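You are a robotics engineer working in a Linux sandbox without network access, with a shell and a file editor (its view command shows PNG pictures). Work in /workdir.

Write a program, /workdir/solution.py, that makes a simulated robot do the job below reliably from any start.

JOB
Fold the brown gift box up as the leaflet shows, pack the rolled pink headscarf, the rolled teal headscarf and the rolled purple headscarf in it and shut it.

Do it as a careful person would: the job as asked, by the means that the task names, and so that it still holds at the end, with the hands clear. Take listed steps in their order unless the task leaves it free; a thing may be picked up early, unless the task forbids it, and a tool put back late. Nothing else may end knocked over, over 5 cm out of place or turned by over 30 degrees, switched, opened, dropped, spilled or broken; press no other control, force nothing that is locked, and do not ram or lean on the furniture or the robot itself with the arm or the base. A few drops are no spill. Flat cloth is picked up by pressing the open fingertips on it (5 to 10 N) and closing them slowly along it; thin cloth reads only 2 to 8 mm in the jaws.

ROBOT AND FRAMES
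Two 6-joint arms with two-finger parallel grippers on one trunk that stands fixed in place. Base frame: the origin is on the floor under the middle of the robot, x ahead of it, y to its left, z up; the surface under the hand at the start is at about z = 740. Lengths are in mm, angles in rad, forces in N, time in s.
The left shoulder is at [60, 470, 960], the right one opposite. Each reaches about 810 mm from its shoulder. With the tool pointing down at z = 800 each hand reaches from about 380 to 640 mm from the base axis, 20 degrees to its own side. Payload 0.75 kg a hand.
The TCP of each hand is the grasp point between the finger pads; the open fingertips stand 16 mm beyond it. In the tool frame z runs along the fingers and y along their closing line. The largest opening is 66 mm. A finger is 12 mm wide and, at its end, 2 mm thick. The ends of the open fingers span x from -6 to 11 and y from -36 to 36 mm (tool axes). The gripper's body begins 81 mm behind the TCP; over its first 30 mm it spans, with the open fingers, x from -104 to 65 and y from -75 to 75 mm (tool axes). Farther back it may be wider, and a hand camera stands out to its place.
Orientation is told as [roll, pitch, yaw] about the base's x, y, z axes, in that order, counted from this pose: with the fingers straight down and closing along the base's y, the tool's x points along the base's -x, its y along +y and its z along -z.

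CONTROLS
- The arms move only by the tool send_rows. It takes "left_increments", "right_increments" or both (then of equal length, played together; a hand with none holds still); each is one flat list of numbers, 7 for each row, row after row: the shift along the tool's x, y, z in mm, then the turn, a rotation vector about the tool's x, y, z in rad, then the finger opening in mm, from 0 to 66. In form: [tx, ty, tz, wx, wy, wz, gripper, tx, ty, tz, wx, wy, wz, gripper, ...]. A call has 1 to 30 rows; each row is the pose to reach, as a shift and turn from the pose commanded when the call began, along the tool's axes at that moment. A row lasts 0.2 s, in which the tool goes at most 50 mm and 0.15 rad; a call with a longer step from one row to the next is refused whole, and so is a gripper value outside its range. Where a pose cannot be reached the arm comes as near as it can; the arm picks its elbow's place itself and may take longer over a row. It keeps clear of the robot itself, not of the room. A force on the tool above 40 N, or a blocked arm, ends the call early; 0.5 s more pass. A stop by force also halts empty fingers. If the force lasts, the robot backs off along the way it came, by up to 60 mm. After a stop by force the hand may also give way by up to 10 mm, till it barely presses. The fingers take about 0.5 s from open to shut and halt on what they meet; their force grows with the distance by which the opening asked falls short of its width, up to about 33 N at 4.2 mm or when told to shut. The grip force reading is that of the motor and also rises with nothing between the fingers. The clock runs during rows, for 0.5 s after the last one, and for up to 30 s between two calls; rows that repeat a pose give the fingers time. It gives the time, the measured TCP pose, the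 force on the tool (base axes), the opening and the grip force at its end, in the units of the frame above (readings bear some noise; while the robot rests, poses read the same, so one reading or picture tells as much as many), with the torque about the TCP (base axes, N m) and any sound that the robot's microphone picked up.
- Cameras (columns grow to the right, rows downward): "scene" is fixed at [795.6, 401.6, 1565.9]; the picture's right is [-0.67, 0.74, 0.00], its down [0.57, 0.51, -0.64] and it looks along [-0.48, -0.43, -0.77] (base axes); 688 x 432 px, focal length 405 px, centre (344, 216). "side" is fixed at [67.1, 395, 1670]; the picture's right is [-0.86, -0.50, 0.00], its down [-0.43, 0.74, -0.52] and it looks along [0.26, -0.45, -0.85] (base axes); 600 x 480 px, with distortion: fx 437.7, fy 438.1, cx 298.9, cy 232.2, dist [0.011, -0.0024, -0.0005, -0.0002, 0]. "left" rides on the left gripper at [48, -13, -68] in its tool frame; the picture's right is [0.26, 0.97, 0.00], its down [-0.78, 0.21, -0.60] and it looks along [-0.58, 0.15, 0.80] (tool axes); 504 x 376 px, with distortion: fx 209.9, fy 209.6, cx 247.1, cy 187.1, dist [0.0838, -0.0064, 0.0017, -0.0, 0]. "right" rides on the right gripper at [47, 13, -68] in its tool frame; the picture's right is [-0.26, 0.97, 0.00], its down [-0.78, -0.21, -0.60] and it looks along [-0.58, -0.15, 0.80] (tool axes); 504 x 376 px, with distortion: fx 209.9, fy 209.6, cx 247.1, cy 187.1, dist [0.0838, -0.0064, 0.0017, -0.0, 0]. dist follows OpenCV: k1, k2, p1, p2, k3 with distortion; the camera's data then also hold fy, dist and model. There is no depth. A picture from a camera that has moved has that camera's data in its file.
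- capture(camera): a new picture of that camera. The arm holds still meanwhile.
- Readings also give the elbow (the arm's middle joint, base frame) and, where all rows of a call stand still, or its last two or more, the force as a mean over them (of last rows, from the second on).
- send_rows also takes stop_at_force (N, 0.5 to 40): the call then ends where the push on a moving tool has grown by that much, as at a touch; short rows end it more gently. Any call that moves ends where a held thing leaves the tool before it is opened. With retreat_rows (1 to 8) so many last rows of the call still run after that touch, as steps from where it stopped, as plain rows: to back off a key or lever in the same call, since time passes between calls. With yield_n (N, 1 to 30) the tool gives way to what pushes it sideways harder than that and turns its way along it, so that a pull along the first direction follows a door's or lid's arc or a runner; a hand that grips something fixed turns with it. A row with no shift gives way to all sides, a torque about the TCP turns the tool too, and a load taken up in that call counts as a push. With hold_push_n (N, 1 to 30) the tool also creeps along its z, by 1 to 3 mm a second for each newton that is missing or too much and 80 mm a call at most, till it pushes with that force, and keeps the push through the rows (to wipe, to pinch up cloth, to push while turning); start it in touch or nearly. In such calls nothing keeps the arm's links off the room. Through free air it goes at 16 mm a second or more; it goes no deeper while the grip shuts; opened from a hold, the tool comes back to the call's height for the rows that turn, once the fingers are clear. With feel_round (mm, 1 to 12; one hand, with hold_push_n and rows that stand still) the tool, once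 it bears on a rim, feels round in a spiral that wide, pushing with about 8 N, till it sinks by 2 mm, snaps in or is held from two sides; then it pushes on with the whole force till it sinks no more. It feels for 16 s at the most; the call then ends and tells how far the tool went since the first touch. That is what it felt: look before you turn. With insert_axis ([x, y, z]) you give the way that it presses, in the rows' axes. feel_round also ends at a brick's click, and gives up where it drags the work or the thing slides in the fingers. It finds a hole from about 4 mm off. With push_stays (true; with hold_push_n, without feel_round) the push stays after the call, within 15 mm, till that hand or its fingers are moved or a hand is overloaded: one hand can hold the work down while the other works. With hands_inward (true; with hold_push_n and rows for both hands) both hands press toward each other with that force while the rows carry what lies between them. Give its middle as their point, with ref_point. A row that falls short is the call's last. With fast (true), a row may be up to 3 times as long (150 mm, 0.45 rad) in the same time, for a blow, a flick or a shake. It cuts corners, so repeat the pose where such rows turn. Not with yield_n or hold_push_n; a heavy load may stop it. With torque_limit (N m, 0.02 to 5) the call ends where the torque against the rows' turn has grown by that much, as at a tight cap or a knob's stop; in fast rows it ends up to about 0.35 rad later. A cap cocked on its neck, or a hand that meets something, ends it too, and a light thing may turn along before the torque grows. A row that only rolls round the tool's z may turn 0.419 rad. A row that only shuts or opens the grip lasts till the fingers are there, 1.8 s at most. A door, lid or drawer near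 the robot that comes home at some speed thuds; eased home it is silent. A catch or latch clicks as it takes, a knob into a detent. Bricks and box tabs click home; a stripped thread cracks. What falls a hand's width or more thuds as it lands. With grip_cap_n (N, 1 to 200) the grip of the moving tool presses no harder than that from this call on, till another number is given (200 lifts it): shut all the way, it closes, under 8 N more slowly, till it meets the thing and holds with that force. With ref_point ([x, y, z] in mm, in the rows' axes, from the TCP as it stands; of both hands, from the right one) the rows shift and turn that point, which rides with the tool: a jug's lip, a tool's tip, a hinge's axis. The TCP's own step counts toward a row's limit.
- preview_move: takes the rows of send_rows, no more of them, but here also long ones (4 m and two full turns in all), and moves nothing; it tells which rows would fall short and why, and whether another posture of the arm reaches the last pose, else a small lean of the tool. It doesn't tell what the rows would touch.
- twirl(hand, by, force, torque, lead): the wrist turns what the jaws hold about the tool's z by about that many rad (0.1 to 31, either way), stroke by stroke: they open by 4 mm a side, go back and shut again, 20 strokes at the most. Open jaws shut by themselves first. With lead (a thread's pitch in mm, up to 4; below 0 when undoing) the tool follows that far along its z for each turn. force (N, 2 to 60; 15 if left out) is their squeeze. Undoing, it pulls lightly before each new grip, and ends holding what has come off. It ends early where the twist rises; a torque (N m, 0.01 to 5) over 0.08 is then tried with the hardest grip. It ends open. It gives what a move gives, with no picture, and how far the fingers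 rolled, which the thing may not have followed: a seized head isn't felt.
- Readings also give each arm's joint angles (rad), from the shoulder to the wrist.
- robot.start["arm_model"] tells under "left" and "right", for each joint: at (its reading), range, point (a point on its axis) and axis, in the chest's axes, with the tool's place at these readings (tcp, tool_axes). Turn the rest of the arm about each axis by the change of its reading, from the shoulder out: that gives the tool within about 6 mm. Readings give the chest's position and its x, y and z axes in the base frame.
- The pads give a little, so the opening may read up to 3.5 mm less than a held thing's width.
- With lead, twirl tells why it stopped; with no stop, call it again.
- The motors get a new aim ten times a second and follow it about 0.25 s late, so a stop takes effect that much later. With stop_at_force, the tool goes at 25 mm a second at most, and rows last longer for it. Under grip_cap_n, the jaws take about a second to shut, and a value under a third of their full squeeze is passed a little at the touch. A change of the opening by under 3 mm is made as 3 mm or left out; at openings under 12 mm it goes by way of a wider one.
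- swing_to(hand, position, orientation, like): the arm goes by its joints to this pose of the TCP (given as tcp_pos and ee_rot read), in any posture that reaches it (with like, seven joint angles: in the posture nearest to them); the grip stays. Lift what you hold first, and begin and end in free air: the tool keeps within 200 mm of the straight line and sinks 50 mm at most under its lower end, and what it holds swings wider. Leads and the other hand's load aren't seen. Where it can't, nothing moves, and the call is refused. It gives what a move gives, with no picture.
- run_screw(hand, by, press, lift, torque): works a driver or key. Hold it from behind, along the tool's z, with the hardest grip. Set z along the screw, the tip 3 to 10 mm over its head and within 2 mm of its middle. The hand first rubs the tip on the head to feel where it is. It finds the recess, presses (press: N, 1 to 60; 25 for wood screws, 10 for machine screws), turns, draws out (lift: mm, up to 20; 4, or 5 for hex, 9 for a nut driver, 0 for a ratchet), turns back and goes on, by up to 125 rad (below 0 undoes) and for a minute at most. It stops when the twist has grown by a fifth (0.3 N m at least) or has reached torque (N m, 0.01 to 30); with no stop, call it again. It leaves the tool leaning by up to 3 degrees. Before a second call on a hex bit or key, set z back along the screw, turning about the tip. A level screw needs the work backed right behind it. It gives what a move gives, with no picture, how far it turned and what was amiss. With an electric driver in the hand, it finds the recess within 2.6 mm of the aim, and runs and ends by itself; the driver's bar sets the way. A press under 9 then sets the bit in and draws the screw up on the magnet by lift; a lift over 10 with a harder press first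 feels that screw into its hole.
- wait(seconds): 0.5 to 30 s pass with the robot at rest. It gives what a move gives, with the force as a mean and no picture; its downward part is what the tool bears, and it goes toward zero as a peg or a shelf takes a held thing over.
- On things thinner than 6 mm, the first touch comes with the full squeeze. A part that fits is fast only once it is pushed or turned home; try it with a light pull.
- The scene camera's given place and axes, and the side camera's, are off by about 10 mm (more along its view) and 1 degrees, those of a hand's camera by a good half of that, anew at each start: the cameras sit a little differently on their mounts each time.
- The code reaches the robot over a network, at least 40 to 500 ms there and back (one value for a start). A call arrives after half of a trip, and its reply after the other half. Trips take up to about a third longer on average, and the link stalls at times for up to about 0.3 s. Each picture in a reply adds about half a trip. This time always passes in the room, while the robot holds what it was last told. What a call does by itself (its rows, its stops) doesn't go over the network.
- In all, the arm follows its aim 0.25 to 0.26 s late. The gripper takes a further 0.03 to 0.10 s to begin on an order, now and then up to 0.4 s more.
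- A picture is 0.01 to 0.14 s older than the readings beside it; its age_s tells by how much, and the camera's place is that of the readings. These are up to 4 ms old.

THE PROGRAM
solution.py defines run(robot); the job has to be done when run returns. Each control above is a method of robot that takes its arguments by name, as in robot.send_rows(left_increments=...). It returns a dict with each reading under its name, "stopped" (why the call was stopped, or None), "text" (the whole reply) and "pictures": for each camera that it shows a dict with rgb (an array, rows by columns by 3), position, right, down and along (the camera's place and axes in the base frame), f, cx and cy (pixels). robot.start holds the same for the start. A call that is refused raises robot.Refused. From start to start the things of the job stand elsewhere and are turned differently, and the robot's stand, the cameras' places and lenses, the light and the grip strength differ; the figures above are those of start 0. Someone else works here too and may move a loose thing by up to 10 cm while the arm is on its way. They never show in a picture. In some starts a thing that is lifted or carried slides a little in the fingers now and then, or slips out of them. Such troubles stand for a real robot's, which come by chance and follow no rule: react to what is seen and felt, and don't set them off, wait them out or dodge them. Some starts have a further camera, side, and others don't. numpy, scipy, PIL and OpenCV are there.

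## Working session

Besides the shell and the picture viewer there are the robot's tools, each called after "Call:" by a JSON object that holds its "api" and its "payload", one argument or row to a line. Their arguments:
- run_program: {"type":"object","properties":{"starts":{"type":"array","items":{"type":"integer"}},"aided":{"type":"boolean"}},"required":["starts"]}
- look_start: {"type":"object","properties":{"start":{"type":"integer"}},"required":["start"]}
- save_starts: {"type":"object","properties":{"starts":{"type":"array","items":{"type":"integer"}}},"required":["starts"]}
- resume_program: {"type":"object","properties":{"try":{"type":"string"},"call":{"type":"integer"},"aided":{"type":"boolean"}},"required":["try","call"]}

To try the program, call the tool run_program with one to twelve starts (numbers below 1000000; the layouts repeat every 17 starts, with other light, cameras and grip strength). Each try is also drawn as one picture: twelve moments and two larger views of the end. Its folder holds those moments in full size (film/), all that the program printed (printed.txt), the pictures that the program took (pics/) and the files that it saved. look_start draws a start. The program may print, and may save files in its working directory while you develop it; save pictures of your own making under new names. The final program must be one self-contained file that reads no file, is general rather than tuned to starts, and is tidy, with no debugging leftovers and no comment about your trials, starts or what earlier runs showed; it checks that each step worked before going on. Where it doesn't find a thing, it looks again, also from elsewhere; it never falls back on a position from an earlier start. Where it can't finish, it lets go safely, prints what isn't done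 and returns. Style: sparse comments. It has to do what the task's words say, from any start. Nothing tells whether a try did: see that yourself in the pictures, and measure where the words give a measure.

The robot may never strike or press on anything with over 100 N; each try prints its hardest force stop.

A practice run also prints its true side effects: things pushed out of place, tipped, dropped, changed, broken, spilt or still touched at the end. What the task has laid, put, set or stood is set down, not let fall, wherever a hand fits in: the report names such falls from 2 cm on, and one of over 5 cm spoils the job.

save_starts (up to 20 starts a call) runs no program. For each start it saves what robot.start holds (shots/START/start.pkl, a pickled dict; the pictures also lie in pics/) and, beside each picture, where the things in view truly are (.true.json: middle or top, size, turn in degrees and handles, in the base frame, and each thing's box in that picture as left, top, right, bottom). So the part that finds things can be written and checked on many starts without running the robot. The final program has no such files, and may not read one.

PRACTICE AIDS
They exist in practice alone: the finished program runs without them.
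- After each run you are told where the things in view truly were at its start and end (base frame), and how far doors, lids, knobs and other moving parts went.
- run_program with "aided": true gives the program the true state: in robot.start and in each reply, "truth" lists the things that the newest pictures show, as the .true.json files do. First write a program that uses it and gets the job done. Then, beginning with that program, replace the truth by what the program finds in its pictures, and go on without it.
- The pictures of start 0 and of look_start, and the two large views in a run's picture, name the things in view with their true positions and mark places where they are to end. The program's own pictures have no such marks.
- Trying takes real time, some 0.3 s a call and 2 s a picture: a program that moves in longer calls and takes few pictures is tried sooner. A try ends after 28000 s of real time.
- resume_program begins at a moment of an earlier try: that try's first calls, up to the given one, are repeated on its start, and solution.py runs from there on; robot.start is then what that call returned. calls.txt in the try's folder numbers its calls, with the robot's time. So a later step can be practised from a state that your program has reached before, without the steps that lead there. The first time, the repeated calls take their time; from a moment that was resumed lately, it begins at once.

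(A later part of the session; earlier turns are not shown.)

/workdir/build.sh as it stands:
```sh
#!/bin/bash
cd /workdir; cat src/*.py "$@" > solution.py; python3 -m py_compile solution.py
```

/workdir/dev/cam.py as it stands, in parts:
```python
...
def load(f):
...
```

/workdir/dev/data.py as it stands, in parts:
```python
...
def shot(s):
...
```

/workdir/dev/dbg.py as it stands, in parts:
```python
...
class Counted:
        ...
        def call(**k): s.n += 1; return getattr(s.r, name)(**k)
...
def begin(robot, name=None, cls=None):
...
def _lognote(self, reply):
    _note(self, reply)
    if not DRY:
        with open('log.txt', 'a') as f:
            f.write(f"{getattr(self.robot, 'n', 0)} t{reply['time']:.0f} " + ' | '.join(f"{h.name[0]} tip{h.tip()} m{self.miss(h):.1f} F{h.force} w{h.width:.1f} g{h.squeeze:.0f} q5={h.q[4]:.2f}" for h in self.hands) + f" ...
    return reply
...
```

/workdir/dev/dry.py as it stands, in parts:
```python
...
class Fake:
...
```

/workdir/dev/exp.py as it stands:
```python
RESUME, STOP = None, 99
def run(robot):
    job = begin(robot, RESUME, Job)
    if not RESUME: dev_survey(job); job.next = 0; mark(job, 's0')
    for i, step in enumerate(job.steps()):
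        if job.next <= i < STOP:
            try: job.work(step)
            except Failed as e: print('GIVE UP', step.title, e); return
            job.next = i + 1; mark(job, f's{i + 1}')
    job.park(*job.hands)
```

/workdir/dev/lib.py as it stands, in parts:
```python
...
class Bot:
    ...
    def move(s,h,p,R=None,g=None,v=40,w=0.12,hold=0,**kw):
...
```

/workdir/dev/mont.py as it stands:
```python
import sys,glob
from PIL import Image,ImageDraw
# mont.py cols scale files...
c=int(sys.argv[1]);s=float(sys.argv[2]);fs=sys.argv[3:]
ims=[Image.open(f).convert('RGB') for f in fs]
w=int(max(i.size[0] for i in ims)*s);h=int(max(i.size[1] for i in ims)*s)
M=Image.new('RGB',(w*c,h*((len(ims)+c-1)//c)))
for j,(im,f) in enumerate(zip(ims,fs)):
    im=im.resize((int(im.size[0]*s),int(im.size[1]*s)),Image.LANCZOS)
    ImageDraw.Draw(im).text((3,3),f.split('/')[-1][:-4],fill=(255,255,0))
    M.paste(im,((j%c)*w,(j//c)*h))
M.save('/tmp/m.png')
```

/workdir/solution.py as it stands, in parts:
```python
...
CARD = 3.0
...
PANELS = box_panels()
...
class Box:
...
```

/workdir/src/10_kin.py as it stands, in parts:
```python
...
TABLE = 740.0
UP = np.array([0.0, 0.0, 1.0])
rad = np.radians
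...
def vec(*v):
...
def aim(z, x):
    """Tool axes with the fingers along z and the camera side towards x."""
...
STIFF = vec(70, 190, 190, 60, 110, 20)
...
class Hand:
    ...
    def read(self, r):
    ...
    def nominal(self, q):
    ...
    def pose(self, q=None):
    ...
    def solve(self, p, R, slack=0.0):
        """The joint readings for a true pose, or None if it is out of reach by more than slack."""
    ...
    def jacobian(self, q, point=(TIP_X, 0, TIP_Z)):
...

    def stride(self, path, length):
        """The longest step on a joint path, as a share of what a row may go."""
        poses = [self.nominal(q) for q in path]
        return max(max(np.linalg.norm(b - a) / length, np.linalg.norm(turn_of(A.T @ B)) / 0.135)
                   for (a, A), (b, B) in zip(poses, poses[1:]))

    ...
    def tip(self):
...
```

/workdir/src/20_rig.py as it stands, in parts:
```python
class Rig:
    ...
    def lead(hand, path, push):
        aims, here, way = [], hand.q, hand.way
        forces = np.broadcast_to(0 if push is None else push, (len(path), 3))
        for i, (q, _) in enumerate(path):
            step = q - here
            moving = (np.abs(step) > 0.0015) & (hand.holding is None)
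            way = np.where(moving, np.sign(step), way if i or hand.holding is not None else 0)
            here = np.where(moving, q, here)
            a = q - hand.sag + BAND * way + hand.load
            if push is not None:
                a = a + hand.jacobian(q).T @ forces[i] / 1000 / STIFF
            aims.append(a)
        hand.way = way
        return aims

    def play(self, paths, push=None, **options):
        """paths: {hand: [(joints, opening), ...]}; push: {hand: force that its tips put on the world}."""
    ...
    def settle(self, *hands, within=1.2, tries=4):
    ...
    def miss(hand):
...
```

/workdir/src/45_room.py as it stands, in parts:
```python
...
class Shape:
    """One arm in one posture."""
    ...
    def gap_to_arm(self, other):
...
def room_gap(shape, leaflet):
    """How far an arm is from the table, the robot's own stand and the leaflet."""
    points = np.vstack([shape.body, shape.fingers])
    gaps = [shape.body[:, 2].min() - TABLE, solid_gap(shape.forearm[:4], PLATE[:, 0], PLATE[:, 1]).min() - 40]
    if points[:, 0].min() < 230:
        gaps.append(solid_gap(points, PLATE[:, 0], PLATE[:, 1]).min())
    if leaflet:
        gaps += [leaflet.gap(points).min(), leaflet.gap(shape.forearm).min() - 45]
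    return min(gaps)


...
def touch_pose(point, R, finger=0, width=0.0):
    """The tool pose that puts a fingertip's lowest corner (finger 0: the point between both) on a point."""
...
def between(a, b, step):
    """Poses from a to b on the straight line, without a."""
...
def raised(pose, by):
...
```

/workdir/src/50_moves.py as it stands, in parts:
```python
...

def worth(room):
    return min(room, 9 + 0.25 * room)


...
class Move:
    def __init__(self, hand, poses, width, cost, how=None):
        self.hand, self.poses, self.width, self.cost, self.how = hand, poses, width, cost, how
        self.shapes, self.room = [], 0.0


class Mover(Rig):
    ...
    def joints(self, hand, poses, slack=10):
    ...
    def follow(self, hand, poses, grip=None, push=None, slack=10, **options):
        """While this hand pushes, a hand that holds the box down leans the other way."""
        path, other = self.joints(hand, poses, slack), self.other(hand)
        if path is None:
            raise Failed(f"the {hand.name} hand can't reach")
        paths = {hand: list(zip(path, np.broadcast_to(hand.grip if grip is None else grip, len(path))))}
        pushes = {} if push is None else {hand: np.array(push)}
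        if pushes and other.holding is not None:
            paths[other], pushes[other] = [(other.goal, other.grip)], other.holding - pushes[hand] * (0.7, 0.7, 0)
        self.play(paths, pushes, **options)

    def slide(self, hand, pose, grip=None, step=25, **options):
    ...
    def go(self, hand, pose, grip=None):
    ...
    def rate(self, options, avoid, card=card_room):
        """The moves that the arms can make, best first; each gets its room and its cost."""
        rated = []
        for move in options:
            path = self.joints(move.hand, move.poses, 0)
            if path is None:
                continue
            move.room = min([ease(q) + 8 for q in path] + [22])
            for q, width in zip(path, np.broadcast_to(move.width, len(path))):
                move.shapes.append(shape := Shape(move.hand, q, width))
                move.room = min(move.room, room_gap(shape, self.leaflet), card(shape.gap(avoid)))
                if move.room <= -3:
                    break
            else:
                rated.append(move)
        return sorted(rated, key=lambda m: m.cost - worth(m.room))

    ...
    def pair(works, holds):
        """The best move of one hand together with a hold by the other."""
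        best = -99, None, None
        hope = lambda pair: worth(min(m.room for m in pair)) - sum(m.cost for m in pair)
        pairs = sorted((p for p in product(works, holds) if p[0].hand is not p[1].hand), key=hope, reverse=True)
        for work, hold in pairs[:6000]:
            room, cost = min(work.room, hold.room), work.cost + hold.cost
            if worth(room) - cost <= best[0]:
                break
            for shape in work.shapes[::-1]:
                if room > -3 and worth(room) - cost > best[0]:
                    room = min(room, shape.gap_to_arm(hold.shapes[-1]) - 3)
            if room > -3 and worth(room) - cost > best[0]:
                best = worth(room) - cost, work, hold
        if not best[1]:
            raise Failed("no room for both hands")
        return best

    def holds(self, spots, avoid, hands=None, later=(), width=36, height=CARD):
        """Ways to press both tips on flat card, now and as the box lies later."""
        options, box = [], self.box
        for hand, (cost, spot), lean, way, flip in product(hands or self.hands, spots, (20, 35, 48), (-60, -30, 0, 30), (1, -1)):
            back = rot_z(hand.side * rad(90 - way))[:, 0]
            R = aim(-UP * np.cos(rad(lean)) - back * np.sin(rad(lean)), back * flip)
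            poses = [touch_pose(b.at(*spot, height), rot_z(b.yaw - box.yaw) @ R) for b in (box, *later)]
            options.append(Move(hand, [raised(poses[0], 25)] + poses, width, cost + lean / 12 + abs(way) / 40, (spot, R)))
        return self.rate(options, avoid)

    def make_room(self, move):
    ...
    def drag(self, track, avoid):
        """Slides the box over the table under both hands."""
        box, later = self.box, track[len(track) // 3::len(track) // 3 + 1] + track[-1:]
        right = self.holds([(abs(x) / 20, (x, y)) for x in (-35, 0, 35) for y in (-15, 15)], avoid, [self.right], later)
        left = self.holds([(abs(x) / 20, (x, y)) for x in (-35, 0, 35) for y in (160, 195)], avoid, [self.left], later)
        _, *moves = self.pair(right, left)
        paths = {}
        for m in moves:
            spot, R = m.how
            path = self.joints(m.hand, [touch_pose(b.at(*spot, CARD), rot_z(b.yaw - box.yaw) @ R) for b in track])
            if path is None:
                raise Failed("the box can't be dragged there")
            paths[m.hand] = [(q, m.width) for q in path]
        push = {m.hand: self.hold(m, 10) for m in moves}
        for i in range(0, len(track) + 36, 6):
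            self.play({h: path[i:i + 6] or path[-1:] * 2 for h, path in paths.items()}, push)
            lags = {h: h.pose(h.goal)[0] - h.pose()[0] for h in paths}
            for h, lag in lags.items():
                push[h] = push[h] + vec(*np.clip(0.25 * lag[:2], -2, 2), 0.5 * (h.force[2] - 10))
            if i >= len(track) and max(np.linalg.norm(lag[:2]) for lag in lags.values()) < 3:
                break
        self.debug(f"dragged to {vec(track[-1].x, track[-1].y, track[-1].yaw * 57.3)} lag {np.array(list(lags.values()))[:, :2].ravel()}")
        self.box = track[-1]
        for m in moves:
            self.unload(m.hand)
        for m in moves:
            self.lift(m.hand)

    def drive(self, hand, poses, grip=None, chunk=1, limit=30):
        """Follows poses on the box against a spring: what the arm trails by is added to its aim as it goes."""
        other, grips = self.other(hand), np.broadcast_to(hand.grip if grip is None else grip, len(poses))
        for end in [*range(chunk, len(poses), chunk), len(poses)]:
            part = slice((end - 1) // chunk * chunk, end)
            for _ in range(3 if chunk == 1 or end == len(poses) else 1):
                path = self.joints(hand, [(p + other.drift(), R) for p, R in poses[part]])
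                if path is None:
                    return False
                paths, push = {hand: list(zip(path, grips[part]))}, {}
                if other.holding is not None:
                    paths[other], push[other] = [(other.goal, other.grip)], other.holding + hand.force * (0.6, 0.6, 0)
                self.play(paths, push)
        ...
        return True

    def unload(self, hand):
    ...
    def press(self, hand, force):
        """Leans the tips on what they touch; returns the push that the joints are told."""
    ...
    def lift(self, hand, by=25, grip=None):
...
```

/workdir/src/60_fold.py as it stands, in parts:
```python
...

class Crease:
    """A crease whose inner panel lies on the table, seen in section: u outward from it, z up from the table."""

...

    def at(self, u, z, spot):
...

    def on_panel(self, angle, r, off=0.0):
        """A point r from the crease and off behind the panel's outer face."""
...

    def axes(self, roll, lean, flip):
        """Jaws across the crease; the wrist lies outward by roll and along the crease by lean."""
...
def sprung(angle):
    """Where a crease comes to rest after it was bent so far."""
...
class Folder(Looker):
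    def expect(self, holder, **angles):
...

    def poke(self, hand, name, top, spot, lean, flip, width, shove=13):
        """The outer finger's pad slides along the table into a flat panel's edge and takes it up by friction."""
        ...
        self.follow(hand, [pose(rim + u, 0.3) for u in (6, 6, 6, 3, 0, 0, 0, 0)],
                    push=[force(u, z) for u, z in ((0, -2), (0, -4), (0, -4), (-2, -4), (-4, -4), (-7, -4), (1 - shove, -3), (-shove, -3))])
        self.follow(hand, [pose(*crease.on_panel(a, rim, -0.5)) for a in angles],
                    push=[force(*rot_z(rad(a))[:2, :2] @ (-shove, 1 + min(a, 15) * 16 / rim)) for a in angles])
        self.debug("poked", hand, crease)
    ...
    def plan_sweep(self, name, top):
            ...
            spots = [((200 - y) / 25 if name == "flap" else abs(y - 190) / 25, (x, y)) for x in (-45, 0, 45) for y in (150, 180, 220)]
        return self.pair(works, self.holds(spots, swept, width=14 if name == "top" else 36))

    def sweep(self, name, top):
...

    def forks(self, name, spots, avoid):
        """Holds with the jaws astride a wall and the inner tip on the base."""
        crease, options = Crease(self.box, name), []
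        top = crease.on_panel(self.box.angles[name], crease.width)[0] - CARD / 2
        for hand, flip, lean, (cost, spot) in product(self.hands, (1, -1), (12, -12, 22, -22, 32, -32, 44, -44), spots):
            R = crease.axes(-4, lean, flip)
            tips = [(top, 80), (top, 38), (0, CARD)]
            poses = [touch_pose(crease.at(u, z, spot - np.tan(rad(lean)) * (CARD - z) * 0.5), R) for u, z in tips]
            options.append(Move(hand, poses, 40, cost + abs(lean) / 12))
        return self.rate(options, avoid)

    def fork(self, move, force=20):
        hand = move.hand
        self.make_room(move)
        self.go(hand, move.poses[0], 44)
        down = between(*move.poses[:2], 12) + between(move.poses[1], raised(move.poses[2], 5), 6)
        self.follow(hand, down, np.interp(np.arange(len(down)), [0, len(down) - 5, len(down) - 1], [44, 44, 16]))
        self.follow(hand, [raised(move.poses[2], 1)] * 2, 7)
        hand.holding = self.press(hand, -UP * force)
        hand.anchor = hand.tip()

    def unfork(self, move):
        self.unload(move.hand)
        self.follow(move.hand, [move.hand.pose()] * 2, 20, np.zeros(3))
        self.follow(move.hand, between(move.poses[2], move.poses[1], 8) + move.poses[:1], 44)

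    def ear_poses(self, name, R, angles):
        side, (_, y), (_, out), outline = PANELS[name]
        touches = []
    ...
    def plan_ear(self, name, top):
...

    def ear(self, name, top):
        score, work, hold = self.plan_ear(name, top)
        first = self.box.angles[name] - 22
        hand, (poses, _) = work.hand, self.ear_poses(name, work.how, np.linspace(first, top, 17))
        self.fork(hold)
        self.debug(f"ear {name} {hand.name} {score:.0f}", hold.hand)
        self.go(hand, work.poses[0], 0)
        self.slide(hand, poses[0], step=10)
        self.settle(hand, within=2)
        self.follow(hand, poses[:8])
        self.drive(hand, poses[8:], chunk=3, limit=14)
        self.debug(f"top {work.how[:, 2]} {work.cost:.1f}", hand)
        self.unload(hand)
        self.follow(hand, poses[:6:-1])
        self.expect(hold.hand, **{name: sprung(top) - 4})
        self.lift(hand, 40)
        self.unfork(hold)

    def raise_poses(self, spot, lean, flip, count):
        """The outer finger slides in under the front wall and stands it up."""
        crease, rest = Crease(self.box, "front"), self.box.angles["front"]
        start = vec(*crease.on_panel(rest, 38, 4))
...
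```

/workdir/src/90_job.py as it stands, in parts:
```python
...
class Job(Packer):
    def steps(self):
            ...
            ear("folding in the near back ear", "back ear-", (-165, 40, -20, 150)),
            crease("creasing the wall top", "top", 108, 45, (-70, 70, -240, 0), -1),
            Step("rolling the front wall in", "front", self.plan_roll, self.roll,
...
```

```bash
cd /workdir && ls runs/045_start4/pics | grep png | tr '\n' ' ' | cut -c1-2500; echo; grep -n capture runs/045_start4/calls.txt | sed -n 85,130p | cut -c1-80 | tr '\n' ';'
```

```text
000_left.png 000_right.png 000_scene.png 000_side.png 004_scene.png 005_side.png 008_left.png 012_left.png 015_left.png 019_right.png 022_right.png 026_right.png 032_left.png 037_left.png 042_left.png 047_left.png 052_left.png 060_right.png 065_right.png 070_right.png 075_right.png 080_right.png 082_scene.png 104_scene.png 113_left.png 118_right.png 123_left.png 124_scene.png 125_side.png 131_left.png 138_right.png 144_right.png 147_right.png 148_scene.png 149_side.png 162_right.png 171_left.png 176_right.png 180_left.png 181_scene.png 182_side.png 203_scene.png 211_left.png 216_right.png 220_left.png 221_scene.png 222_side.png 227_left.png 250_left.png 254_right.png 259_left.png 260_scene.png 261_side.png 265_right.png 285_left.png 291_right.png 295_left.png 296_scene.png 297_side.png 302_left.png 309_right.png 314_right.png 317_right.png 318_scene.png 319_side.png 331_right.png 342_left.png 346_right.png 351_left.png 352_scene.png 353_side.png 361_left.png 370_right.png 379_left.png 382_right.png 386_left.png 387_scene.png 388_side.png 395_right.png 407_left.png 416_left.png 421_right.png 425_left.png 426_scene.png 427_side.png 435_left.png 440_right.png 455_left.png 459_right.png 463_left.png 464_scene.png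 465_side.png 472_left.png 477_right.png 488_left.png 492_right.png 496_left.png 497_scene.png 498_side.png 504_left.png 513_right.png 522_left.png 526_right.png 530_left.png 531_scene.png 532_side.png 540_right.png 549_left.png 557_left.png 563_right.png 567_left.png 568_scene.png 569_side.png 574_left.png 581_right.png 585_right.png 588_right.png 589_scene.png 590_side.png 598_left.png 602_right.png 606_left.png 607_scene.png 608_side.png 612_left.png 621_right.png 625_right.png 628_right.png 629_scene.png 630_side.png 638_left.png 642_right.png 646_left.png 647_scene.png 648_side.png 652_left.png 659_right.png 663_right.png 666_right.png 667_scene.png 668_side.png 676_left.png 680_right.png 684_left.png 685_scene.png 686_side.png 689_left.png 692_left.png 695_left.png 702_left.png 708_left.png 711_left.png 715_left.png 723_left.png 727_right.png 731_left.png 732_scene.png 733_side.png 738_left.png 742_right.png 746_left.png 747_scene.png 748_side.png 

417:417 726.9 s capture;421:421 737.1 s capture;422:422 737.2 s capture;423:423 737.4 s capture;430:430 752.3 s capture;435:435 761.7 s capture;445:445 785.3 s capture;449:449 795.6 s capture;453:453 806.5 s capture;454:454 806.6 s capture;455:455 806.7 s capture;461:461 820.1 s capture;470:470 834.6 s capture;478:478 849.4 s capture;482:482 856.8 s capture;486:486 869.1 s capture;487:487 869.2 s capture;488:488 869.3 s capture;496:496 886.0 s capture;505:505 898.2 s capture;513:513 909.1 s capture;518:518 924.0 s capture;522:522 933.4 s capture;523:523 933.5 s capture;524:524 933.6 s capture;529:529 945.7 s capture;536:536 957.2 s capture;540:540 963.4 s capture;543:543 967.9 s capture;544:544 968.0 s capture;545:545 968.1 s capture;553:553 980.1 s capture;557:557 990.3 s capture;561:561 1001.4 s capture;562:562 1001.5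 s capture;563:563 1001.6 s capture;567:567 1011.7 s capture;576:576 1025.0 s capture;580:580 1031.2 s capture;583:583 1035.7 s capture;584:584 1035.8 s capture;585:585 1035.9 s capture;593:593 1048.0 s capture;597:597 1057.8 s capture;601:601 1067.9 s capture;602:602 1068.0 s capture;
```

```bash
cd /workdir && cat > dev/pic.py <<'E'
import sys,glob,os,subprocess
# pic.py run cols scale call...
r=sys.argv[1]; calls=[int(l.split()[0]) for l in open(f'runs/{r}/calls.txt') if 'capture' in l]
pics=[p for p in sorted(glob.glob(f'runs/{r}/pics/*.png'),key=lambda p:int(os.path.basename(p).split('_')[0])) if not os.path.basename(p).startswith('000')]
m=dict(zip(calls[::-1],pics[::-1]))
subprocess.run(['python3','dev/mont.py',sys.argv[2],sys.argv[3]]+[m[int(c)] for c in sys.argv[4:]])
E
python3 dev/pic.py 045_start4 3 0.85 394 399 435 529 536 540
```

```text
(no output)
```

View /tmp/m.png

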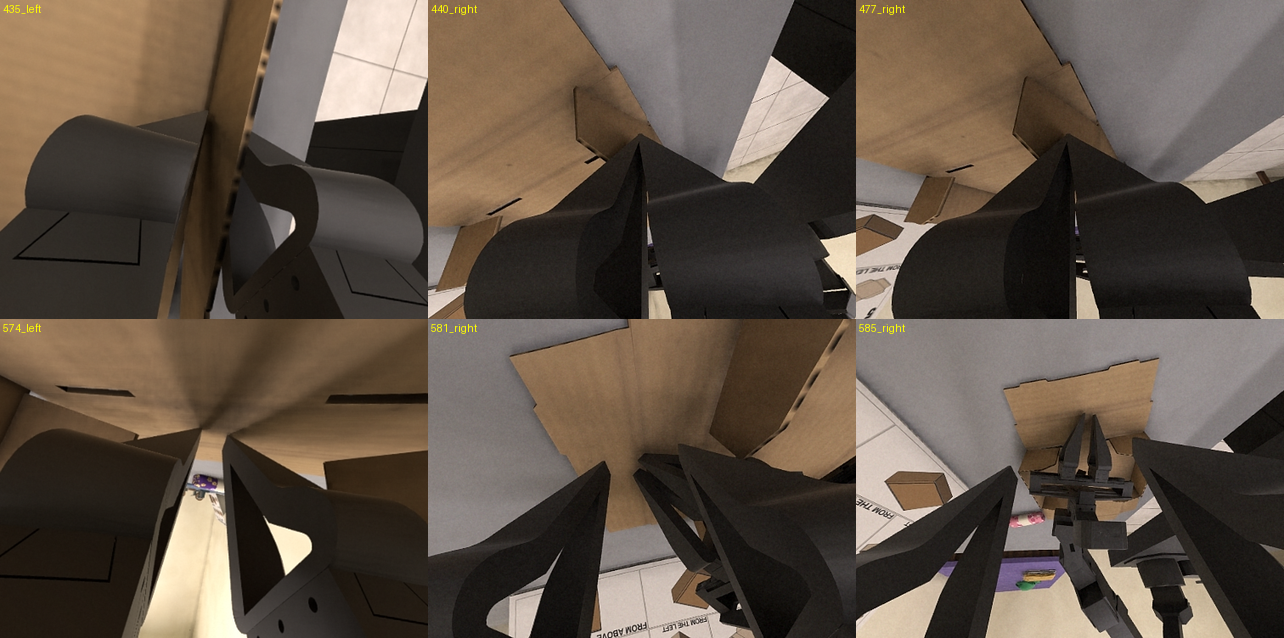

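```bash
cd /workdir && awk '$1>=146 && $1<=168' runs/045_start13/log.txt | cut -c1-200; echo; awk '$1>=333 && $1<=350' runs/045_start13/log.txt | cut -c1-200
```

```text
146 t272 l tip[390.3 359.1 824.3] m1.0 F[-0.7  0.8 -0.1] w66.0 g0 q5=0.85 | r tip[278.3 -87.3 746.2] m2.6 F[ 1.4 -0.6  8.8] w36.0 g0 q5=0.38 
147 t276 l tip[385.9  -6.1 772.8] m402.5 F[-3.4  2.1  0.3] w36.0 g0 q5=0.81 | r tip[278.3 -87.3 746.2] m2.6 F[ 1.2 -1.  10.2] w36.0 g0 q5=0.38 
148 t278 l tip[389.8  -1.3 746.7] m23.3 F[-0.1 -0.1  1.3] w36.0 g0 q5=0.75 | r tip[278.3 -87.3 746.2] m2.6 F[ 1.2  0.1 11.6] w36.0 g0 q5=0.38 
149 t279 l tip[389.8  -1.4 745.6] m3.3 F[-2.1  4.1 13.9] w35.9 g0 q5=0.75 | r tip[278.4 -87.4 746.2] m2.6 F[1.5 0.4 9.4] w35.9 g0 q5=0.38 
150 t280 l tip[389.5  -1.1 745.5] m3.3 F[ 1.  -1.2 10. ] w35.9 g0 q5=0.75 | r tip[278.4 -87.4 746.2] m2.7 F[ 0.7  0.  11.1] w35.9 g0 q5=0.38 
151 t282 l tip[388.2  14.2 745.4] m20.2 F[ 3.7 -4.3  7.2] w35.9 g0 q5=0.68 | r tip[283.1 -77.1 746. ] m15.0 F[-7.3 -9.2 21.1] w35.0 g0 q5=0.48 
152 t284 l tip[393.1  38.3 745.9] m21.8 F[ 2.6 -6.7  8.7] w35.9 g0 q5=0.59 | r tip[306.5 -61.8 746.3] m23.0 F[-4.  -2.5  5.2] w36.3 g2 q5=0.58 
153 t286 l tip[398.5  63.9 745.4] m22.1 F[ 2.1 -7.   9.9] w36.1 g0 q5=0.52 | r tip[325.5 -49.  746.5] m22.9 F[-4.7 -1.9  7.5] w36.1 g0 q5=0.70 
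154 t288 l tip[403.3  87.8 746.2] m22.9 F[ 0.4 -8.3 10.7] w35.9 g0 q5=0.46 | r tip[344.3 -37.5 746. ] m21.8 F[-5.4 -1.1  9.1] w35.9 g0 q5=0.83 
155 t290 l tip[405.5 108.3 746. ] m22.3 F[ 1.9 -6.1  9.4] w35.9 g0 q5=0.41 | r tip[362.4 -25.4 746.5] m21.1 F[-7.  -3.9 12.2] w35.9 g0 q5=0.97 
156 t292 l tip[405.8 124.4 745.8] m19.9 F[ 2.8 -6.3 10.8] w35.9 g0 q5=0.37 | r tip[380.6 -13.5 747. ] m21.2 F[-8.  -4.8  9.1] w35.9 g0 q5=1.12 
157 t294 l tip[405.2 135.5 744.4] m14.2 F[ 3.1 -3.3 10.9] w36.0 g0 q5=0.36 | r tip[392.9  -6.6 745.8] m14.0 F[-4.9 -0.6 11.2] w35.6 g0 q5=1.25 
158 t296 l tip[405.2 135.5 745.2] m5.1 F[ 4.6 -3.9  8.1] w36.0 g0 q5=0.36 | r tip[394.1  -5.8 747.1] m2.9 F[-8.8 -4.1  8.6] w35.8 g0 q5=1.25 
159 t297 l tip[405.2 135.5 745.2] m5.1 F[ 6.9 -4.2  9. ] w36.0 g0 q5=0.36 | r tip[394.6  -5.3 746.5] m2.7 F[-5.9  0.6 10.1] w35.8 g0 q5=1.25 
160 t298 l tip[405.2 135.5 745.2] m5.1 F[ 6.5 -3.9  9.2] w36.0 g0 q5=0.36 | r tip[394.6  -5.3 746.5] m2.7 F[-4.9  0.1 11.1] w35.9 g0 q5=1.25 
161 t299 l tip[405.3 135.6 745.1] m5.2 F[ 6.1 -1.6 11.9] w36.0 g0 q5=0.36 | r tip[394.6  -5.3 746.5] m2.7 F[-5.   1.6 10.7] w35.9 g0 q5=1.25 
162 t300 l tip[405.3 135.6 745.1] m5.2 F[7.4 0.2 9.7] w36.1 g1 q5=0.36 | r tip[394.8  -5.4 746.6] m2.8 F[-4.8  1.   9.6] w35.9 g0 q5=1.25 
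163 t302 l tip[404.9 135.1 745.1] m4.6 F[ 7.2  0.9 10.1] w36.1 g0 q5=0.36 | r tip[394.6  -5.8 746.3] m2.3 F[-2.1  3.  11.5] w36.0 g0 q5=1.25 
165 t303 l tip[404.6 135.5 745. ] m0.4 F[ 5.8  1.8 11.7] w36.1 g1 q5=0.36 | r tip[394.4  -5.8 747.2] m1.0 F[-3.  -2.7  2.1] w36.0 g0 q5=1.25 
166 t304 l tip[403.9 134.7 745.8] m1.3 F[ 6.2  1.5 12.5] w36.1 g1 q5=0.36 | r tip[390.9  -9.2 762.1] m17.3 F[ 0.5  0.5 -1.8] w36.0 g0 q5=1.31 
167 t305 l tip[403.5 135.2 745.6] m0.6 F[-1.4 -0.1  1.3] w36.1 g0 q5=0.37 | r tip[390.9  -9.2 762.1] m11.9 F[ 0.5 -0.3 -2. ] w36.0 g0 q5=1.31 
168 t307 l tip[402.6 133.8 770.7] m25.2 F[ 0.9 -1.6 -1.9] w36.0 g0 q5=0.43 | r tip[391.2  -8.9 763.2] m10.7 F[ 1.2  0.  -1.2] w36.0 g0 q5=1.31 

333 t649 l tip[287.9 371.  977. ] m319.1 F[ 1.6 -1.2 -0.2] w65.9 g0 q5=1.33 | r tip[ 283.9 -370.5  975.6] m4.0 F[1.3 0.  0.6] w66.0 g0 q5=1.30 
334 t653 l tip[287.4 371.5 977. ] m3.8 F[ 1.5 -0.5  0.6] w65.9 g0 q5=1.33 | r tip[347.8 -30.2 765.4] m421.6 F[ 0.3 -0.9  0.3] w36.0 g0 q5=0.51 
335 t655 l tip[287.4 371.5 976.7] m3.5 F[ 1.1 -1.   0. ] w65.9 g0 q5=1.33 | r tip[348.5 -26.7 746.9] m22.8 F[-3.9 -4.4  5.6] w36.0 g0 q5=0.47 
336 t656 l tip[287.4 371.5 976.7] m3.5 F[ 1.2 -0.7  1.5] w65.9 g0 q5=1.33 | r tip[348.6 -26.4 745.8] m0.9 F[-1.7 -0.9 13.7] w36.0 g0 q5=0.46 
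337 t657 l tip[287.4 371.5 976.7] m3.5 F[ 1.4 -0.6 -0.3] w65.9 g0 q5=1.33 | r tip[349.  -26.5 746.3] m0.9 F[-0.5  0.5 12.4] w36.0 g0 q5=0.46 
338 t661 l tip[379.8 130.2 768.4] m342.8 F[-1.8  1.1  0.2] w35.9 g0 q5=0.61 | r tip[348.7 -26.6 745.9] m0.7 F[-1.   2.  11.4] w36.0 g0 q5=0.46 
339 t662 l tip[381.5 133.3 745.4] m24.6 F[-0.9 -0.7  2.2] w35.8 g0 q5=0.56 | r tip[348.7 -26.6 745.9] m0.7 F[-0.9  1.3 10.7] w36.0 g0 q5=0.46 
340 t664 l tip[382.1 133.6 745.1] m2.1 F[ 0.7 -1.8  4.8] w35.8 g0 q5=0.55 | r tip[349.  -26.3 746.1] m1.0 F[ 0.2  2.2 10.4] w36.0 g0 q5=0.45 
341 t665 l tip[381.6 133.8 745. ] m2.2 F[ 1.8 -2.9  4.1] w35.8 g0 q5=0.55 | r tip[349.  -26.3 746.1] m1.0 F[-0.7  0.9 11.2] w36.0 g0 q5=0.45 
342 t666 l tip[382.5 133.9 744.7] m1.9 F[-4.6  2.9 15. ] w35.8 g0 q5=0.55 | r tip[349.  -26.3 746.1] m1.0 F[-0.5  1.7  9. ] w36.0 g0 q5=0.45 
343 t668 l tip[383.9 132.8 744.7] m4.8 F[-5.4  6.  18.9] w35.4 g0 q5=0.54 | r tip[351.1 -25.7 745.2] m6.1 F[-11.   -7.1  16.2] w35.9 g0 q5=0.50 
344 t670 l tip[397.1 130.1 745. ] m9.6 F[-3.9  2.9  7.7] w35.8 g0 q5=0.50 | r tip[396.  -38.  745.9] m25.4 F[-5.9 -2.   6.3] w35.8 g0 q5=0.58 
345 t672 l tip[398.3 129.2 745. ] m1.7 F[-2.   0.6  8.4] w35.8 g0 q5=0.50 | r tip[397.6 -37.9 746.2] m3.4 F[-5.6 -2.4  9.7] w35.9 g0 q5=0.58 
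347 t673 l tip[397.9 129.3 744.9] m0.4 F[-2.9  1.7  8.9] w35.8 g0 q5=0.50 | r tip[397.9 -37.7 746.7] m0.6 F[-1.8 -1.5  3.2] w35.9 g0 q5=0.58 
348 t674 l tip[397.9 129.3 744.9] m0.4 F[-2.8  1.7  9.3] w35.8 g0 q5=0.50 | r tip[397.7 -39.2 766.9] m20.8 F[ 2.5  2.2 -1.9] w36.0 g0 q5=0.62 
349 t675 l tip[398.  129.7 745. ] m0.5 F[-1.   1.7  3.9] w35.8 g0 q5=0.50 | r tip[397.7 -39.2 766.9] m5.0 F[ 1.7  1.  -1.9] w36.0 g0 q5=0.62 
350 t677 l tip[396.8 129.1 768.8] m24.0 F[ 1.5 -0.7 -1.6] w35.9 g0 q5=0.56 | r tip[397.9 -38.9 768. ] m3.9 F[ 0.8  1.8 -2.2] w36.0 g0 q5=0.62 
```

```bash
cd /workdir && awk '$1>=193 && $1<=206' runs/045_start4/log.txt | cut -c1-200; echo; awk '$1>=229 && $1<=241' runs/045_start4/log.txt | cut -c1-200;  echo; awk '$1>=263 && $1<=274' runs/045_start4/log.txt | cut -c1-200; grep -h "blocked" runs/*/printed.txt | cut -c1-200 | head
```

```text
193 t341 l tip[417.6  10.2 745.7] m24.7 F[ 0.2 -0.6  1. ] w36.1 g0 q5=0.80 | r tip[ 285.8 -370.4  977.2] m3.9 F[1.6 0.2 0. ] w66.1 g0 q5=1.36 
194 t342 l tip[417.6  10.6 745.1] m4.9 F[ 4.  -7.7 15. ] w36.1 g0 q5=0.79 | r tip[ 285.8 -370.4  977.2] m3.9 F[0.9 0.4 0. ] w66.1 g0 q5=1.36 
195 t343 l tip[417.6  11.  744.5] m4.6 F[ 0.2 -1.9 19.6] w36.1 g0 q5=0.79 | r tip[ 285.8 -370.4  977.2] m3.9 F[ 2.8  0.7 -0.3] w66.1 g0 q5=1.36 
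197 t347 l tip[416.8  10.7 744.8] m5.4 F[ 0.7 -1.8 19.7] w36.1 g0 q5=0.80 | r tip[277.2 -25.7 765. ] m430.4 F[-1.8 -4.4  0.2] w66.1 g0 q5=1.01 
198 t348 l tip[417.7  11.4 744.8] m4.2 F[ 0.1 -0.8 20.6] w36.1 g0 q5=0.80 | r tip[279.6 -27.  745.5] m22.0 F[ 0.3 -0.1  0.9] w66.1 g0 q5=0.96 
199 t349 l tip[417.7  11.4 744.8] m4.2 F[ 0.1 -1.8 21.3] w36.1 g0 q5=0.80 | r tip[276.2 -27.4 744.9] m2.6 F[ 0.3  0.4 -1.1] w66.1 g0 q5=0.96 
200 t350 l tip[417.7  11.4 744.8] m4.2 F[ 0.9 -1.  20.7] w36.1 g0 q5=0.80 | r tip[280.3 -26.7 746.4] m2.2 F[-0.4 -1.9 -1. ] w66.1 g0 q5=0.96 
201 t350 l tip[417.7  11.4 744.8] m4.2 F[ 0.6 -1.7 20.9] w36.1 g0 q5=0.80 | r tip[280.1 -27.  745. ] m2.5 F[ 2.6  2.7 -0.5] w66.1 g0 q5=0.95 
202 t351 l tip[417.4  11.6 744.7] m4.3 F[-0.3 -0.7 21.3] w36.1 g0 q5=0.80 | r tip[277.2 -28.9 744.9] m3.1 F[ 0.4 -1.3 -1.2] w66.1 g0 q5=0.97 
203 t353 l tip[417.6  11.1 744.9] m4.5 F[ 7.   0.9 23.3] w36.1 g0 q5=0.80 | r tip[284.8 -26.4 742.6] m7.6 F[-15.1  -3.9   7.2] w66.1 g0 q5=0.97 
204 t355 l tip[417.2  11.3 744.2] m4.8 F[-0.3  0.4  2.6] w36.1 g0 q5=0.80 | r tip[285.1 -26.2 747.6] m5.2 F[0.9 0.2 1.1] w66.1 g0 q5=0.97 stopped in row 4 (left hand): the arm was blocked (hand on som
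205 t356 l tip[417.8  10.9 744.4] m0.7 F[-0.6  0.3  6.5] w36.1 g0 q5=0.80 | r tip[285.1 -26.2 747.6] m5.2 F[-0.3  0.4 -0.3] w66.1 g0 q5=0.97 
206 t356 l tip[417.8  10.9 744.4] m0.7 F[-0.6  1.2  8. ] w36.1 g0 q5=0.80 | r tip[284.3 -27.9 743.1] m5.0 F[ 0.4 -0.2  2.1] w66.1 g0 q5=0.97 

229 t408 l tip[217.7   9.3 886. ] m3.3 F[ 0.1 -0.1 -1.9] w66.1 g0 q5=1.04 | r tip[420.9 -64.6 744.5] m25.3 F[-3.6 -3.   5.5] w35.8 g0 q5=0.76 
230 t410 l tip[217.7   9.3 886. ] m3.3 F[-0.8 -1.3 -1.6] w66.1 g0 q5=1.04 | r tip[421.6 -63.8 745.2] m1.9 F[ 4.1  2.4 23.7] w35.8 g0 q5=0.74 
232 t413 l tip[276.1 -22.2 765.3] m156.8 F[-1.3  3.9  0.3] w66.1 g0 q5=1.13 | r tip[421.5 -64.4 744.6] m2.1 F[ 3.7  2.5 23.7] w35.8 g0 q5=0.74 
233 t414 l tip[275.7 -25.7 745.5] m21.8 F[-0.2 -0.2  1.4] w66.1 g0 q5=1.08 | r tip[421.9 -64.2 744.7] m2.4 F[ 3.9  2.4 23.8] w35.8 g0 q5=0.74 
234 t415 l tip[278.1 -22.8 743.9] m3.2 F[ 2.3 -5.5 -1.6] w66.1 g0 q5=1.08 | r tip[421.9 -64.2 744.7] m2.4 F[ 3.3  2.3 23.6] w35.8 g0 q5=0.74 
235 t416 l tip[276.7 -23.3 745. ] m2.0 F[-0.6  1.1 -2.6] w66.1 g0 q5=1.09 | r tip[421.9 -64.2 744.7] m2.4 F[ 3.   2.3 23.2] w35.8 g0 q5=0.74 
236 t416 l tip[277.6 -28.7 747.4] m4.4 F[ 1.  -3.1 -1.3] w66.1 g0 q5=1.08 | r tip[421.9 -64.2 744.7] m2.4 F[ 4.3  2.7 23.6] w35.8 g0 q5=0.74 
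237 t417 l tip[278.5 -24.4 746.3] m1.2 F[ 1.1 -4.9 -1.5] w66.1 g0 q5=1.09 | r tip[421.9 -64.2 744.7] m2.4 F[ 3.3  1.8 23.1] w35.8 g0 q5=0.74 
238 t419 l tip[286.5 -20.8 742. ] m10.9 F[-16.4   3.8   4.5] w66.1 g0 q5=1.08 | r tip[422.  -64.5 745. ] m2.2 F[ 9.6 -1.9 25.1] w35.3 g0 q5=0.74 
239 t421 l tip[287.8 -21.2 753.3] m12.1 F[-14.5   2.5  -2.9] w66.1 g0 q5=1.12 | r tip[421.2 -65.  744.9] m1.8 F[13.5  0.6 25.7] w35.0 g0 q5=0.74 
240 t422 l tip[286.1 -17.6 746.8] m7.8 F[-0.5  1.6  1.6] w66.1 g0 q5=1.12 | r tip[421.3 -65.3 744.8] m2.0 F[11.7  0.  26.1] w34.7 g0 q5=0.74 
241 t423 l tip[286.1 -17.6 746.8] m7.8 F[0.2 0.6 1.3] w66.1 g0 q5=1.12 | r tip[421.3 -63.4 745.5] m2.0 F[-0.5 -1.3 10.8] w35.3 g0 q5=0.74 

263 t469 l tip[419.4  -7.4 746.6] m24.6 F[-1.5  2.4  1.7] w36.1 g0 q5=0.63 | r tip[ 287.  -372.8  976.2] m3.7 F[0.9 0.  0.5] w66.1 g0 q5=1.36 
264 t471 l tip[420.2  -7.7 746.6] m3.1 F[ 1.2 -4.  18.5] w36.1 g0 q5=0.62 | r tip[ 286.8 -372.9  976. ] m3.6 F[ 0.5  0.7 -0.4] w66.1 g0 q5=1.36 
265 t472 l tip[420.2  -7.7 746.6] m3.1 F[ 1.5 -4.  23.7] w36.1 g0 q5=0.62 | r tip[ 286.8 -372.9  976. ] m3.6 F[-0.1 -0.1 -0.4] w66.1 g0 q5=1.36 
267 t476 l tip[419.9  -7.6 745.5] m3.5 F[ 0.1 -0.2 25.8] w36.1 g0 q5=0.62 | r tip[273.7 -22.3 762.7] m434.9 F[-1.  -3.9  0.5] w66.1 g0 q5=1.01 
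268 t477 l tip[419.9  -7.6 745.5] m3.5 F[-0.6 -0.2 26.8] w36.1 g0 q5=0.62 | r tip[279.8 -24.1 743.6] m23.8 F[-1.8 -2.6  2. ] w66.1 g0 q5=0.97 
269 t478 l tip[419.9  -7.6 745.5] m3.5 F[ 0.2 -0.4 25.8] w36.1 g0 q5=0.62 | r tip[279.8 -23.1 744.6] m1.8 F[ 0.3  2.5 -1.7] w66.1 g0 q5=0.97 
270 t478 l tip[419.9  -7.6 745.5] m3.5 F[-1.2 -1.2 25.1] w36.1 g0 q5=0.62 | r tip[280.1 -23.3 746.1] m0.3 F[ 0.6  1.5 -1.7] w66.1 g0 q5=0.97 
271 t480 l tip[420.5  -7.5 746.5] m2.8 F[10.1  2.2 26.7] w36.1 g0 q5=0.62 | r tip[287.3 -24.1 741.8] m8.6 F[-15.   -1.1   6.7] w66.1 g0 q5=0.98 
272 t483 l tip[420.6  -7.2 745.5] m2.7 F[ 6.9  3.5 27.4] w36.1 g0 q5=0.62 | r tip[301.8 -24.1 777.6] m38.5 F[-13.   -0.6   4.8] w66.1 g0 q5=1.04 
274 t484 l tip[420.1  -7.3 745.6] m3.1 F[ 0.7  0.9 25.6] w36.1 g0 q5=0.62 | r tip[277.6 -24.5 781. ] m24.5 F[ 2.7  3.7 -1.8] w66.1 g0 q5=1.03 
  TROUBLE ['stops so far: 1', 'stopped in row 1 (right hand): the arm was blocked (hand on the other arm); the commanded pose is now the measured one']
  TROUBLE ['stops so far: 3, the hardest at 44 N', 'stopped in row 11 (left hand): the arm was blocked (hand on the other arm); the commanded pose is now the measured one']
  TROUBLE 204 ['stops so far: 1', 'stopped in row 4 (left hand): the arm was blocked (hand on something outside); the commanded pose is now the measured one']
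raising the near side: stopped in row 4 (left hand): the arm was blocked (hand on something outside); the commanded pose is now the measured one
```

```bash
cd /workdir
python3 - <<'E'
def sub(f,a,b,n=1):
    s=open(f).read(); assert s.count(a)>=1,(f,a); open(f,'w').write(s.replace(a,b) if n==0 else s.replace(a,b,n))
sub('src/10_kin.py','''    def stride(self''','''    def give(self, q, force):
        """How far beyond a posture the joints have to be aimed for the tips to push with a force."""
        return self.jacobian(q).T @ force / 1000 / STIFF

    def stride(self''')
sub('src/20_rig.py','a = a + hand.jacobian(q).T @ forces[i] / 1000 / STIFF','a = a + hand.give(q, forces[i])')
sub('src/45_room.py','gaps = [shape.body[:, 2].min() - TABLE, ','gaps = [shape.body[:, 2].min() - TABLE - 10, ')
sub('src/50_moves.py','''        self.shapes, self.room = [], 0.0
''','''        self.path, self.shapes, self.room, self.aim = [], [], 0.0, None

    def lean_on(self, force, index):
        """The posture that the arm is told while it pushes; the robot keeps that clear of the other arm's, too."""
        q = self.path[index]
        self.aim = Shape(self.hand, q + self.hand.give(q, force), self.shapes[index].width)
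        return self
''')
sub('src/50_moves.py','''            path = self.joints(move.hand, move.poses, 0)
            if path is None:''','''            path = move.path = self.joints(move.hand, move.poses, 0)
            if path is None:''')
sub('src/50_moves.py','''            for shape in work.shapes[::-1]:
''','''            if work.aim and hold.aim:
                room = min(room, work.aim.gap_to_arm(hold.aim))
            for shape in work.shapes[::-1]:
''')
sub('src/50_moves.py','''        push = {m.hand: self.hold(m, 10) for m in moves}
        for i in range(0, len(track) + 36, 6):
            self.play({h: path[i:i + 6] or path[-1:] * 2 for h, path in paths.items()}, push)
            lags = {h: h.pose(h.goal)[0] - h.pose()[0] for h in paths}
            for h, lag in lags.items():
                push[h] = push[h] + vec(*np.clip(0.25 * lag[:2], -2, 2), 0.5 * (h.force[2] - 10))
            if i >= len(track) and max(np.linalg.norm(lag[:2]) for lag in lags.values()) < 3:
                break
''','''        down = {m.hand: self.hold(m, 16) for m in moves}
        for hand in paths:
            hand.holding = None
        pull = dict.fromkeys(paths, 5.0)
        for i in range(0, len(track) + 24, 6):
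            parts = {h: path[i:i + 6] or path[-1:] * 2 for h, path in paths.items()}
            ahead = {h: (h.pose(part[-1][0])[0] - h.pose()[0]) * (1, 1, 0) for h, part in parts.items()}
            ways = {h: a / max(np.linalg.norm(a), 5) for h, a in ahead.items()}
            self.play(parts, {h: down[h] + pull[h] * ways[h] for h in paths})
            lags = {h: h.pose(h.goal)[0] - h.pose()[0] for h in paths}
            for h, lag in lags.items():
                pull[h] += np.clip(0.2 * lag @ ways[h], -2, 2)
                down[h] = down[h] + 0.3 * (h.force[2] - 16) * UP
            if i + 6 >= len(track) and max(np.linalg.norm(lag[:2]) for lag in lags.values()) < 4:
                break
''')
sub('src/50_moves.py','(20, 35, 48), (-60, -30, 0, 30)','(20, 33, 43), (-60, -30, 0, 30)')
sub('src/50_moves.py','other.holding - pushes[hand] * (0.7, 0.7, 0)','other.holding - pushes[hand] * BRACE')
sub('src/50_moves.py','other.holding + hand.force * (0.6, 0.6, 0)','other.holding + hand.force * BRACE')
sub('src/50_moves.py','def worth(room):','BRACE = vec(0.55, 0.55, 0)\n\n\ndef worth(room):')
sub('src/60_fold.py','''        return self.pair(works, self.holds(spots, swept, width=14 if name == "top" else 36))
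''','''        holds = self.holds(spots, swept, width=14 if name == "top" else 36)
        shove = -SHOVE * crease.out
        return self.pair([m.lean_on(shove, 0) for m in works], [m.lean_on(-shove * BRACE - 24 * UP, -1) for m in holds])
''')
sub('src/60_fold.py','width, shove=13):','width):')
sub('src/60_fold.py','(1 - shove, -3), (-shove, -3))','(1 - SHOVE, -3), (-SHOVE, -3))')
sub('src/60_fold.py','@ (-shove, 1 + min','@ (-SHOVE, 1 + min')
sub('src/60_fold.py','class Crease:','SHOVE = 13.0\n\n\nclass Crease:')
s=open('src/60_fold.py').read()
a=s.index('    def forks('); b=s.index('    def ear_poses(')
s=s[:a]+'''    def forks(self, name, spots, avoid):
        """Holds with the jaws astride a wall and the inner tip on the base: leaning out, then leaning in."""
        crease, options = Crease(self.box, name), []
        top = crease.on_panel(self.box.angles[name], crease.width)[0] - CARD / 2
        for hand, flip, lean, (cost, spot) in product(self.hands, (1, -1), (12, -12, 22, -22, 32, -32, 42, -42), spots):
            poses = [touch_pose(crease.at(u, z, spot - np.tan(rad(lean)) * (CARD - z) * 0.5), crease.axes(roll, lean, flip))
                     for u, z, roll in ((top, 80, 3), (top, 38, 3), (0, CARD, -4), (0, CARD, 3))]
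            options.append(Move(hand, poses, [44, 44, 5, 5], cost + abs(lean) / 12))
        return self.rate(options, avoid)

    def fork(self, move, name):
        hand, crease = move.hand, Crease(self.box, name)
        self.make_room(move)
        self.go(hand, move.poses[0], 44)
        down = between(*move.poses[:2], 12) + between(move.poses[1], raised(move.poses[3], 6), 6)
        self.follow(hand, down, np.interp(np.arange(len(down)), [0, len(down) - 5, len(down) - 1], [44, 44, 16]))
        self.follow(hand, [raised(move.poses[3], 5)] * 3 + [raised(move.poses[3], 1)], 5)
        hand.holding = self.press(hand, -UP * 20)
        hand.anchor = hand.tip() - crease.out * ((hand.tip() - crease.middle) @ crease.out)
        self.expect(hand)

    def unfork(self, move):
        hand = move.hand
        self.unload(hand)
        self.follow(hand, [hand.pose(), raised(hand.pose(), 6)], push=np.zeros(3))
        self.follow(hand, [raised(hand.pose(), 2)] * 2 + between(hand.pose(), move.poses[1], 8)[1:] + move.poses[:1], 44)

'''+s[b:]
a=s.index('    def ear(self'); b=s.index('    def raise_poses(')
s=s[:a]+'''    def ear(self, name, top):
        score, work, hold = self.plan_ear(name, top)
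        self.fork(hold, PANELS[name][0])
        hand, (poses, _) = work.hand, self.ear_poses(name, work.how, np.linspace(self.box.angles[name] - 22, top, 17))
        self.debug(f"ear {name} {hand.name} {score:.0f}", hold.hand)
        self.go(hand, raised(poses[0], 30), 0)
        self.slide(hand, poses[0], step=10)
        self.settle(hand, within=2)
        self.follow(hand, poses[:4])
        if self.drive(hand, poses[4:10], chunk=3, limit=14):
            hold.hand.goal = hold.hand.solve(*hold.poses[2], 10)
            self.drive(hand, poses[10:], chunk=3, limit=14)
        self.debug(f"top {work.how[:, 2]} {work.cost:.1f}", hand)
        reached = np.argmin([np.linalg.norm(p - hand.pose()[0]) for p, _ in poses])
        self.unload(hand)
        self.follow(hand, poses[reached::-1][:10])
        self.expect(hold.hand, **{name: sprung(top * (reached - 2) / 14) - 4})
        self.lift(hand, 40)
        self.unfork(hold)

'''+s[b:]
open('src/60_fold.py','w').write(s)
sub('dev/dbg.py','m{self.miss(h):.1f} F','m{self.miss(h):.1f} o{np.linalg.norm(h.nominal(h.aimed)[0] - h.nominal(h.q)[0]):.0f} F')
E
./build.sh dev/dbg.py; cat > /tmp/t.py <<'E'
import sys; sys.path.insert(0,'/workdir/dev')
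from data import *
import solution as S
from dry import Fake
S.DRY=True
d,_,_=shot(4)
for loc,st,name,top in (('0191','s1','side-',151),('0227','s1','side-',151),('0261','s1','side-',151),('0524','s6','top',108)):
    job=begin(Fake(d),f'045_start4/{st}.pkl',Job)
    job.box=Box(**pickle.load(open(f'runs/045_start4/loc{loc}.pkl','rb'))[3])
    if name=='top': job.box=Box(398,-25,0,job.box.angles); job.scarves={}
    lo=Move.lean_on
    for ghost in (0,1):
        def f(m,F,i):
            lo(m,F,i); m.g=m.aim; m.F=F
            if not ghost: m.aim=None
            return m
        Move.lean_on=f
        s,w,h=job.plan_sweep(name,top); Move.lean_on=lo
        print(loc,ghost,f'{s:.1f}',w.hand.name,w.how,f'{w.room:.1f}',h.how[0],h.how[1][:,2],h.how[1][2,0],f'{h.room:.1f}','ghost gap %.0f'%w.g.gap_to_arm(h.g),'offs',np.linalg.norm(w.g.p-w.shapes[0].p).round(),np.linalg.norm(h.g.p-h.shapes[-1].p).round())
E
python3 /tmp/t.py
```

```text
0191 0 10.9 right (0, 0, 1, 66, 6, 40) 17.6 (25, 45) [-0.  -0.3 -0.9] 0.34202014332462066 22.0 ghost gap -8 offs 47.0 75.0
0191 1 9.1 right (0, 0, -1, 66, 6, 12) 17.6 (25, 45) [-0.3 -0.5 -0.8] 0.5446390350132884 17.9 ghost gap 22 offs 47.0 72.0
0227 0 10.7 left (0, 0, -1, 66, 6, 40) 16.7 (25, -45) [-0.   0.3 -0.9] 0.34202014332462066 22.0 ghost gap -12 offs 57.0 68.0
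0227 1 9.0 right (-30.0, 0, -1, 66, 6, 12) 16.9 (25, 45) [-0.  -0.3 -0.9] 0.34202014332462066 22.0 ghost gap 15 offs 42.0 75.0
0261 0 10.9 right (0, 0, 1, 66, 6, 40) 19.3 (25, 45) [-0.  -0.3 -0.9] 0.34202014332462066 22.0 ghost gap -8 offs 48.0 74.0
0261 1 9.2 right (0, 0, -1, 66, 6, 12) 19.4 (25, 45) [-0.3 -0.5 -0.8] 0.5446390350132884 17.9 ghost gap 22 offs 47.0 72.0
0524 0 -3.2 right (-30.0, -28, -1, 40, 20, 40) 18.8 (-10, -95) [-0.  -0.7 -0.7] -0.6819983600602022 7.3 ghost gap 8 offs 40.0 76.0
0524 1 -3.2 right (-30.0, -28, -1, 40, 20, 40) 18.8 (-10, -95) [-0.  -0.7 -0.7] -0.6819983600602022 7.3 ghost gap 8 offs 40.0 76.0
```

```bash
cd /workdir && sed -i 's/(-70, 70, -240, 0), -1)/(-70, 70, -240, 0), -4)/' src/90_job.py && cat > go.sh <<'E'
#!/bin/bash
# go.sh [RESUME|None] [STOP]
cd /workdir; r=None; [ "$1" != None ] && r="'$1'"
sed -i "1s|.*|RESUME, STOP = $r, ${2:-99}|" dev/exp.py; ./build.sh dev/dbg.py dev/exp.py
E
chmod +x go.sh; ./go.sh 045_start4/s2.pkl 99
```

```text
(no output)
```

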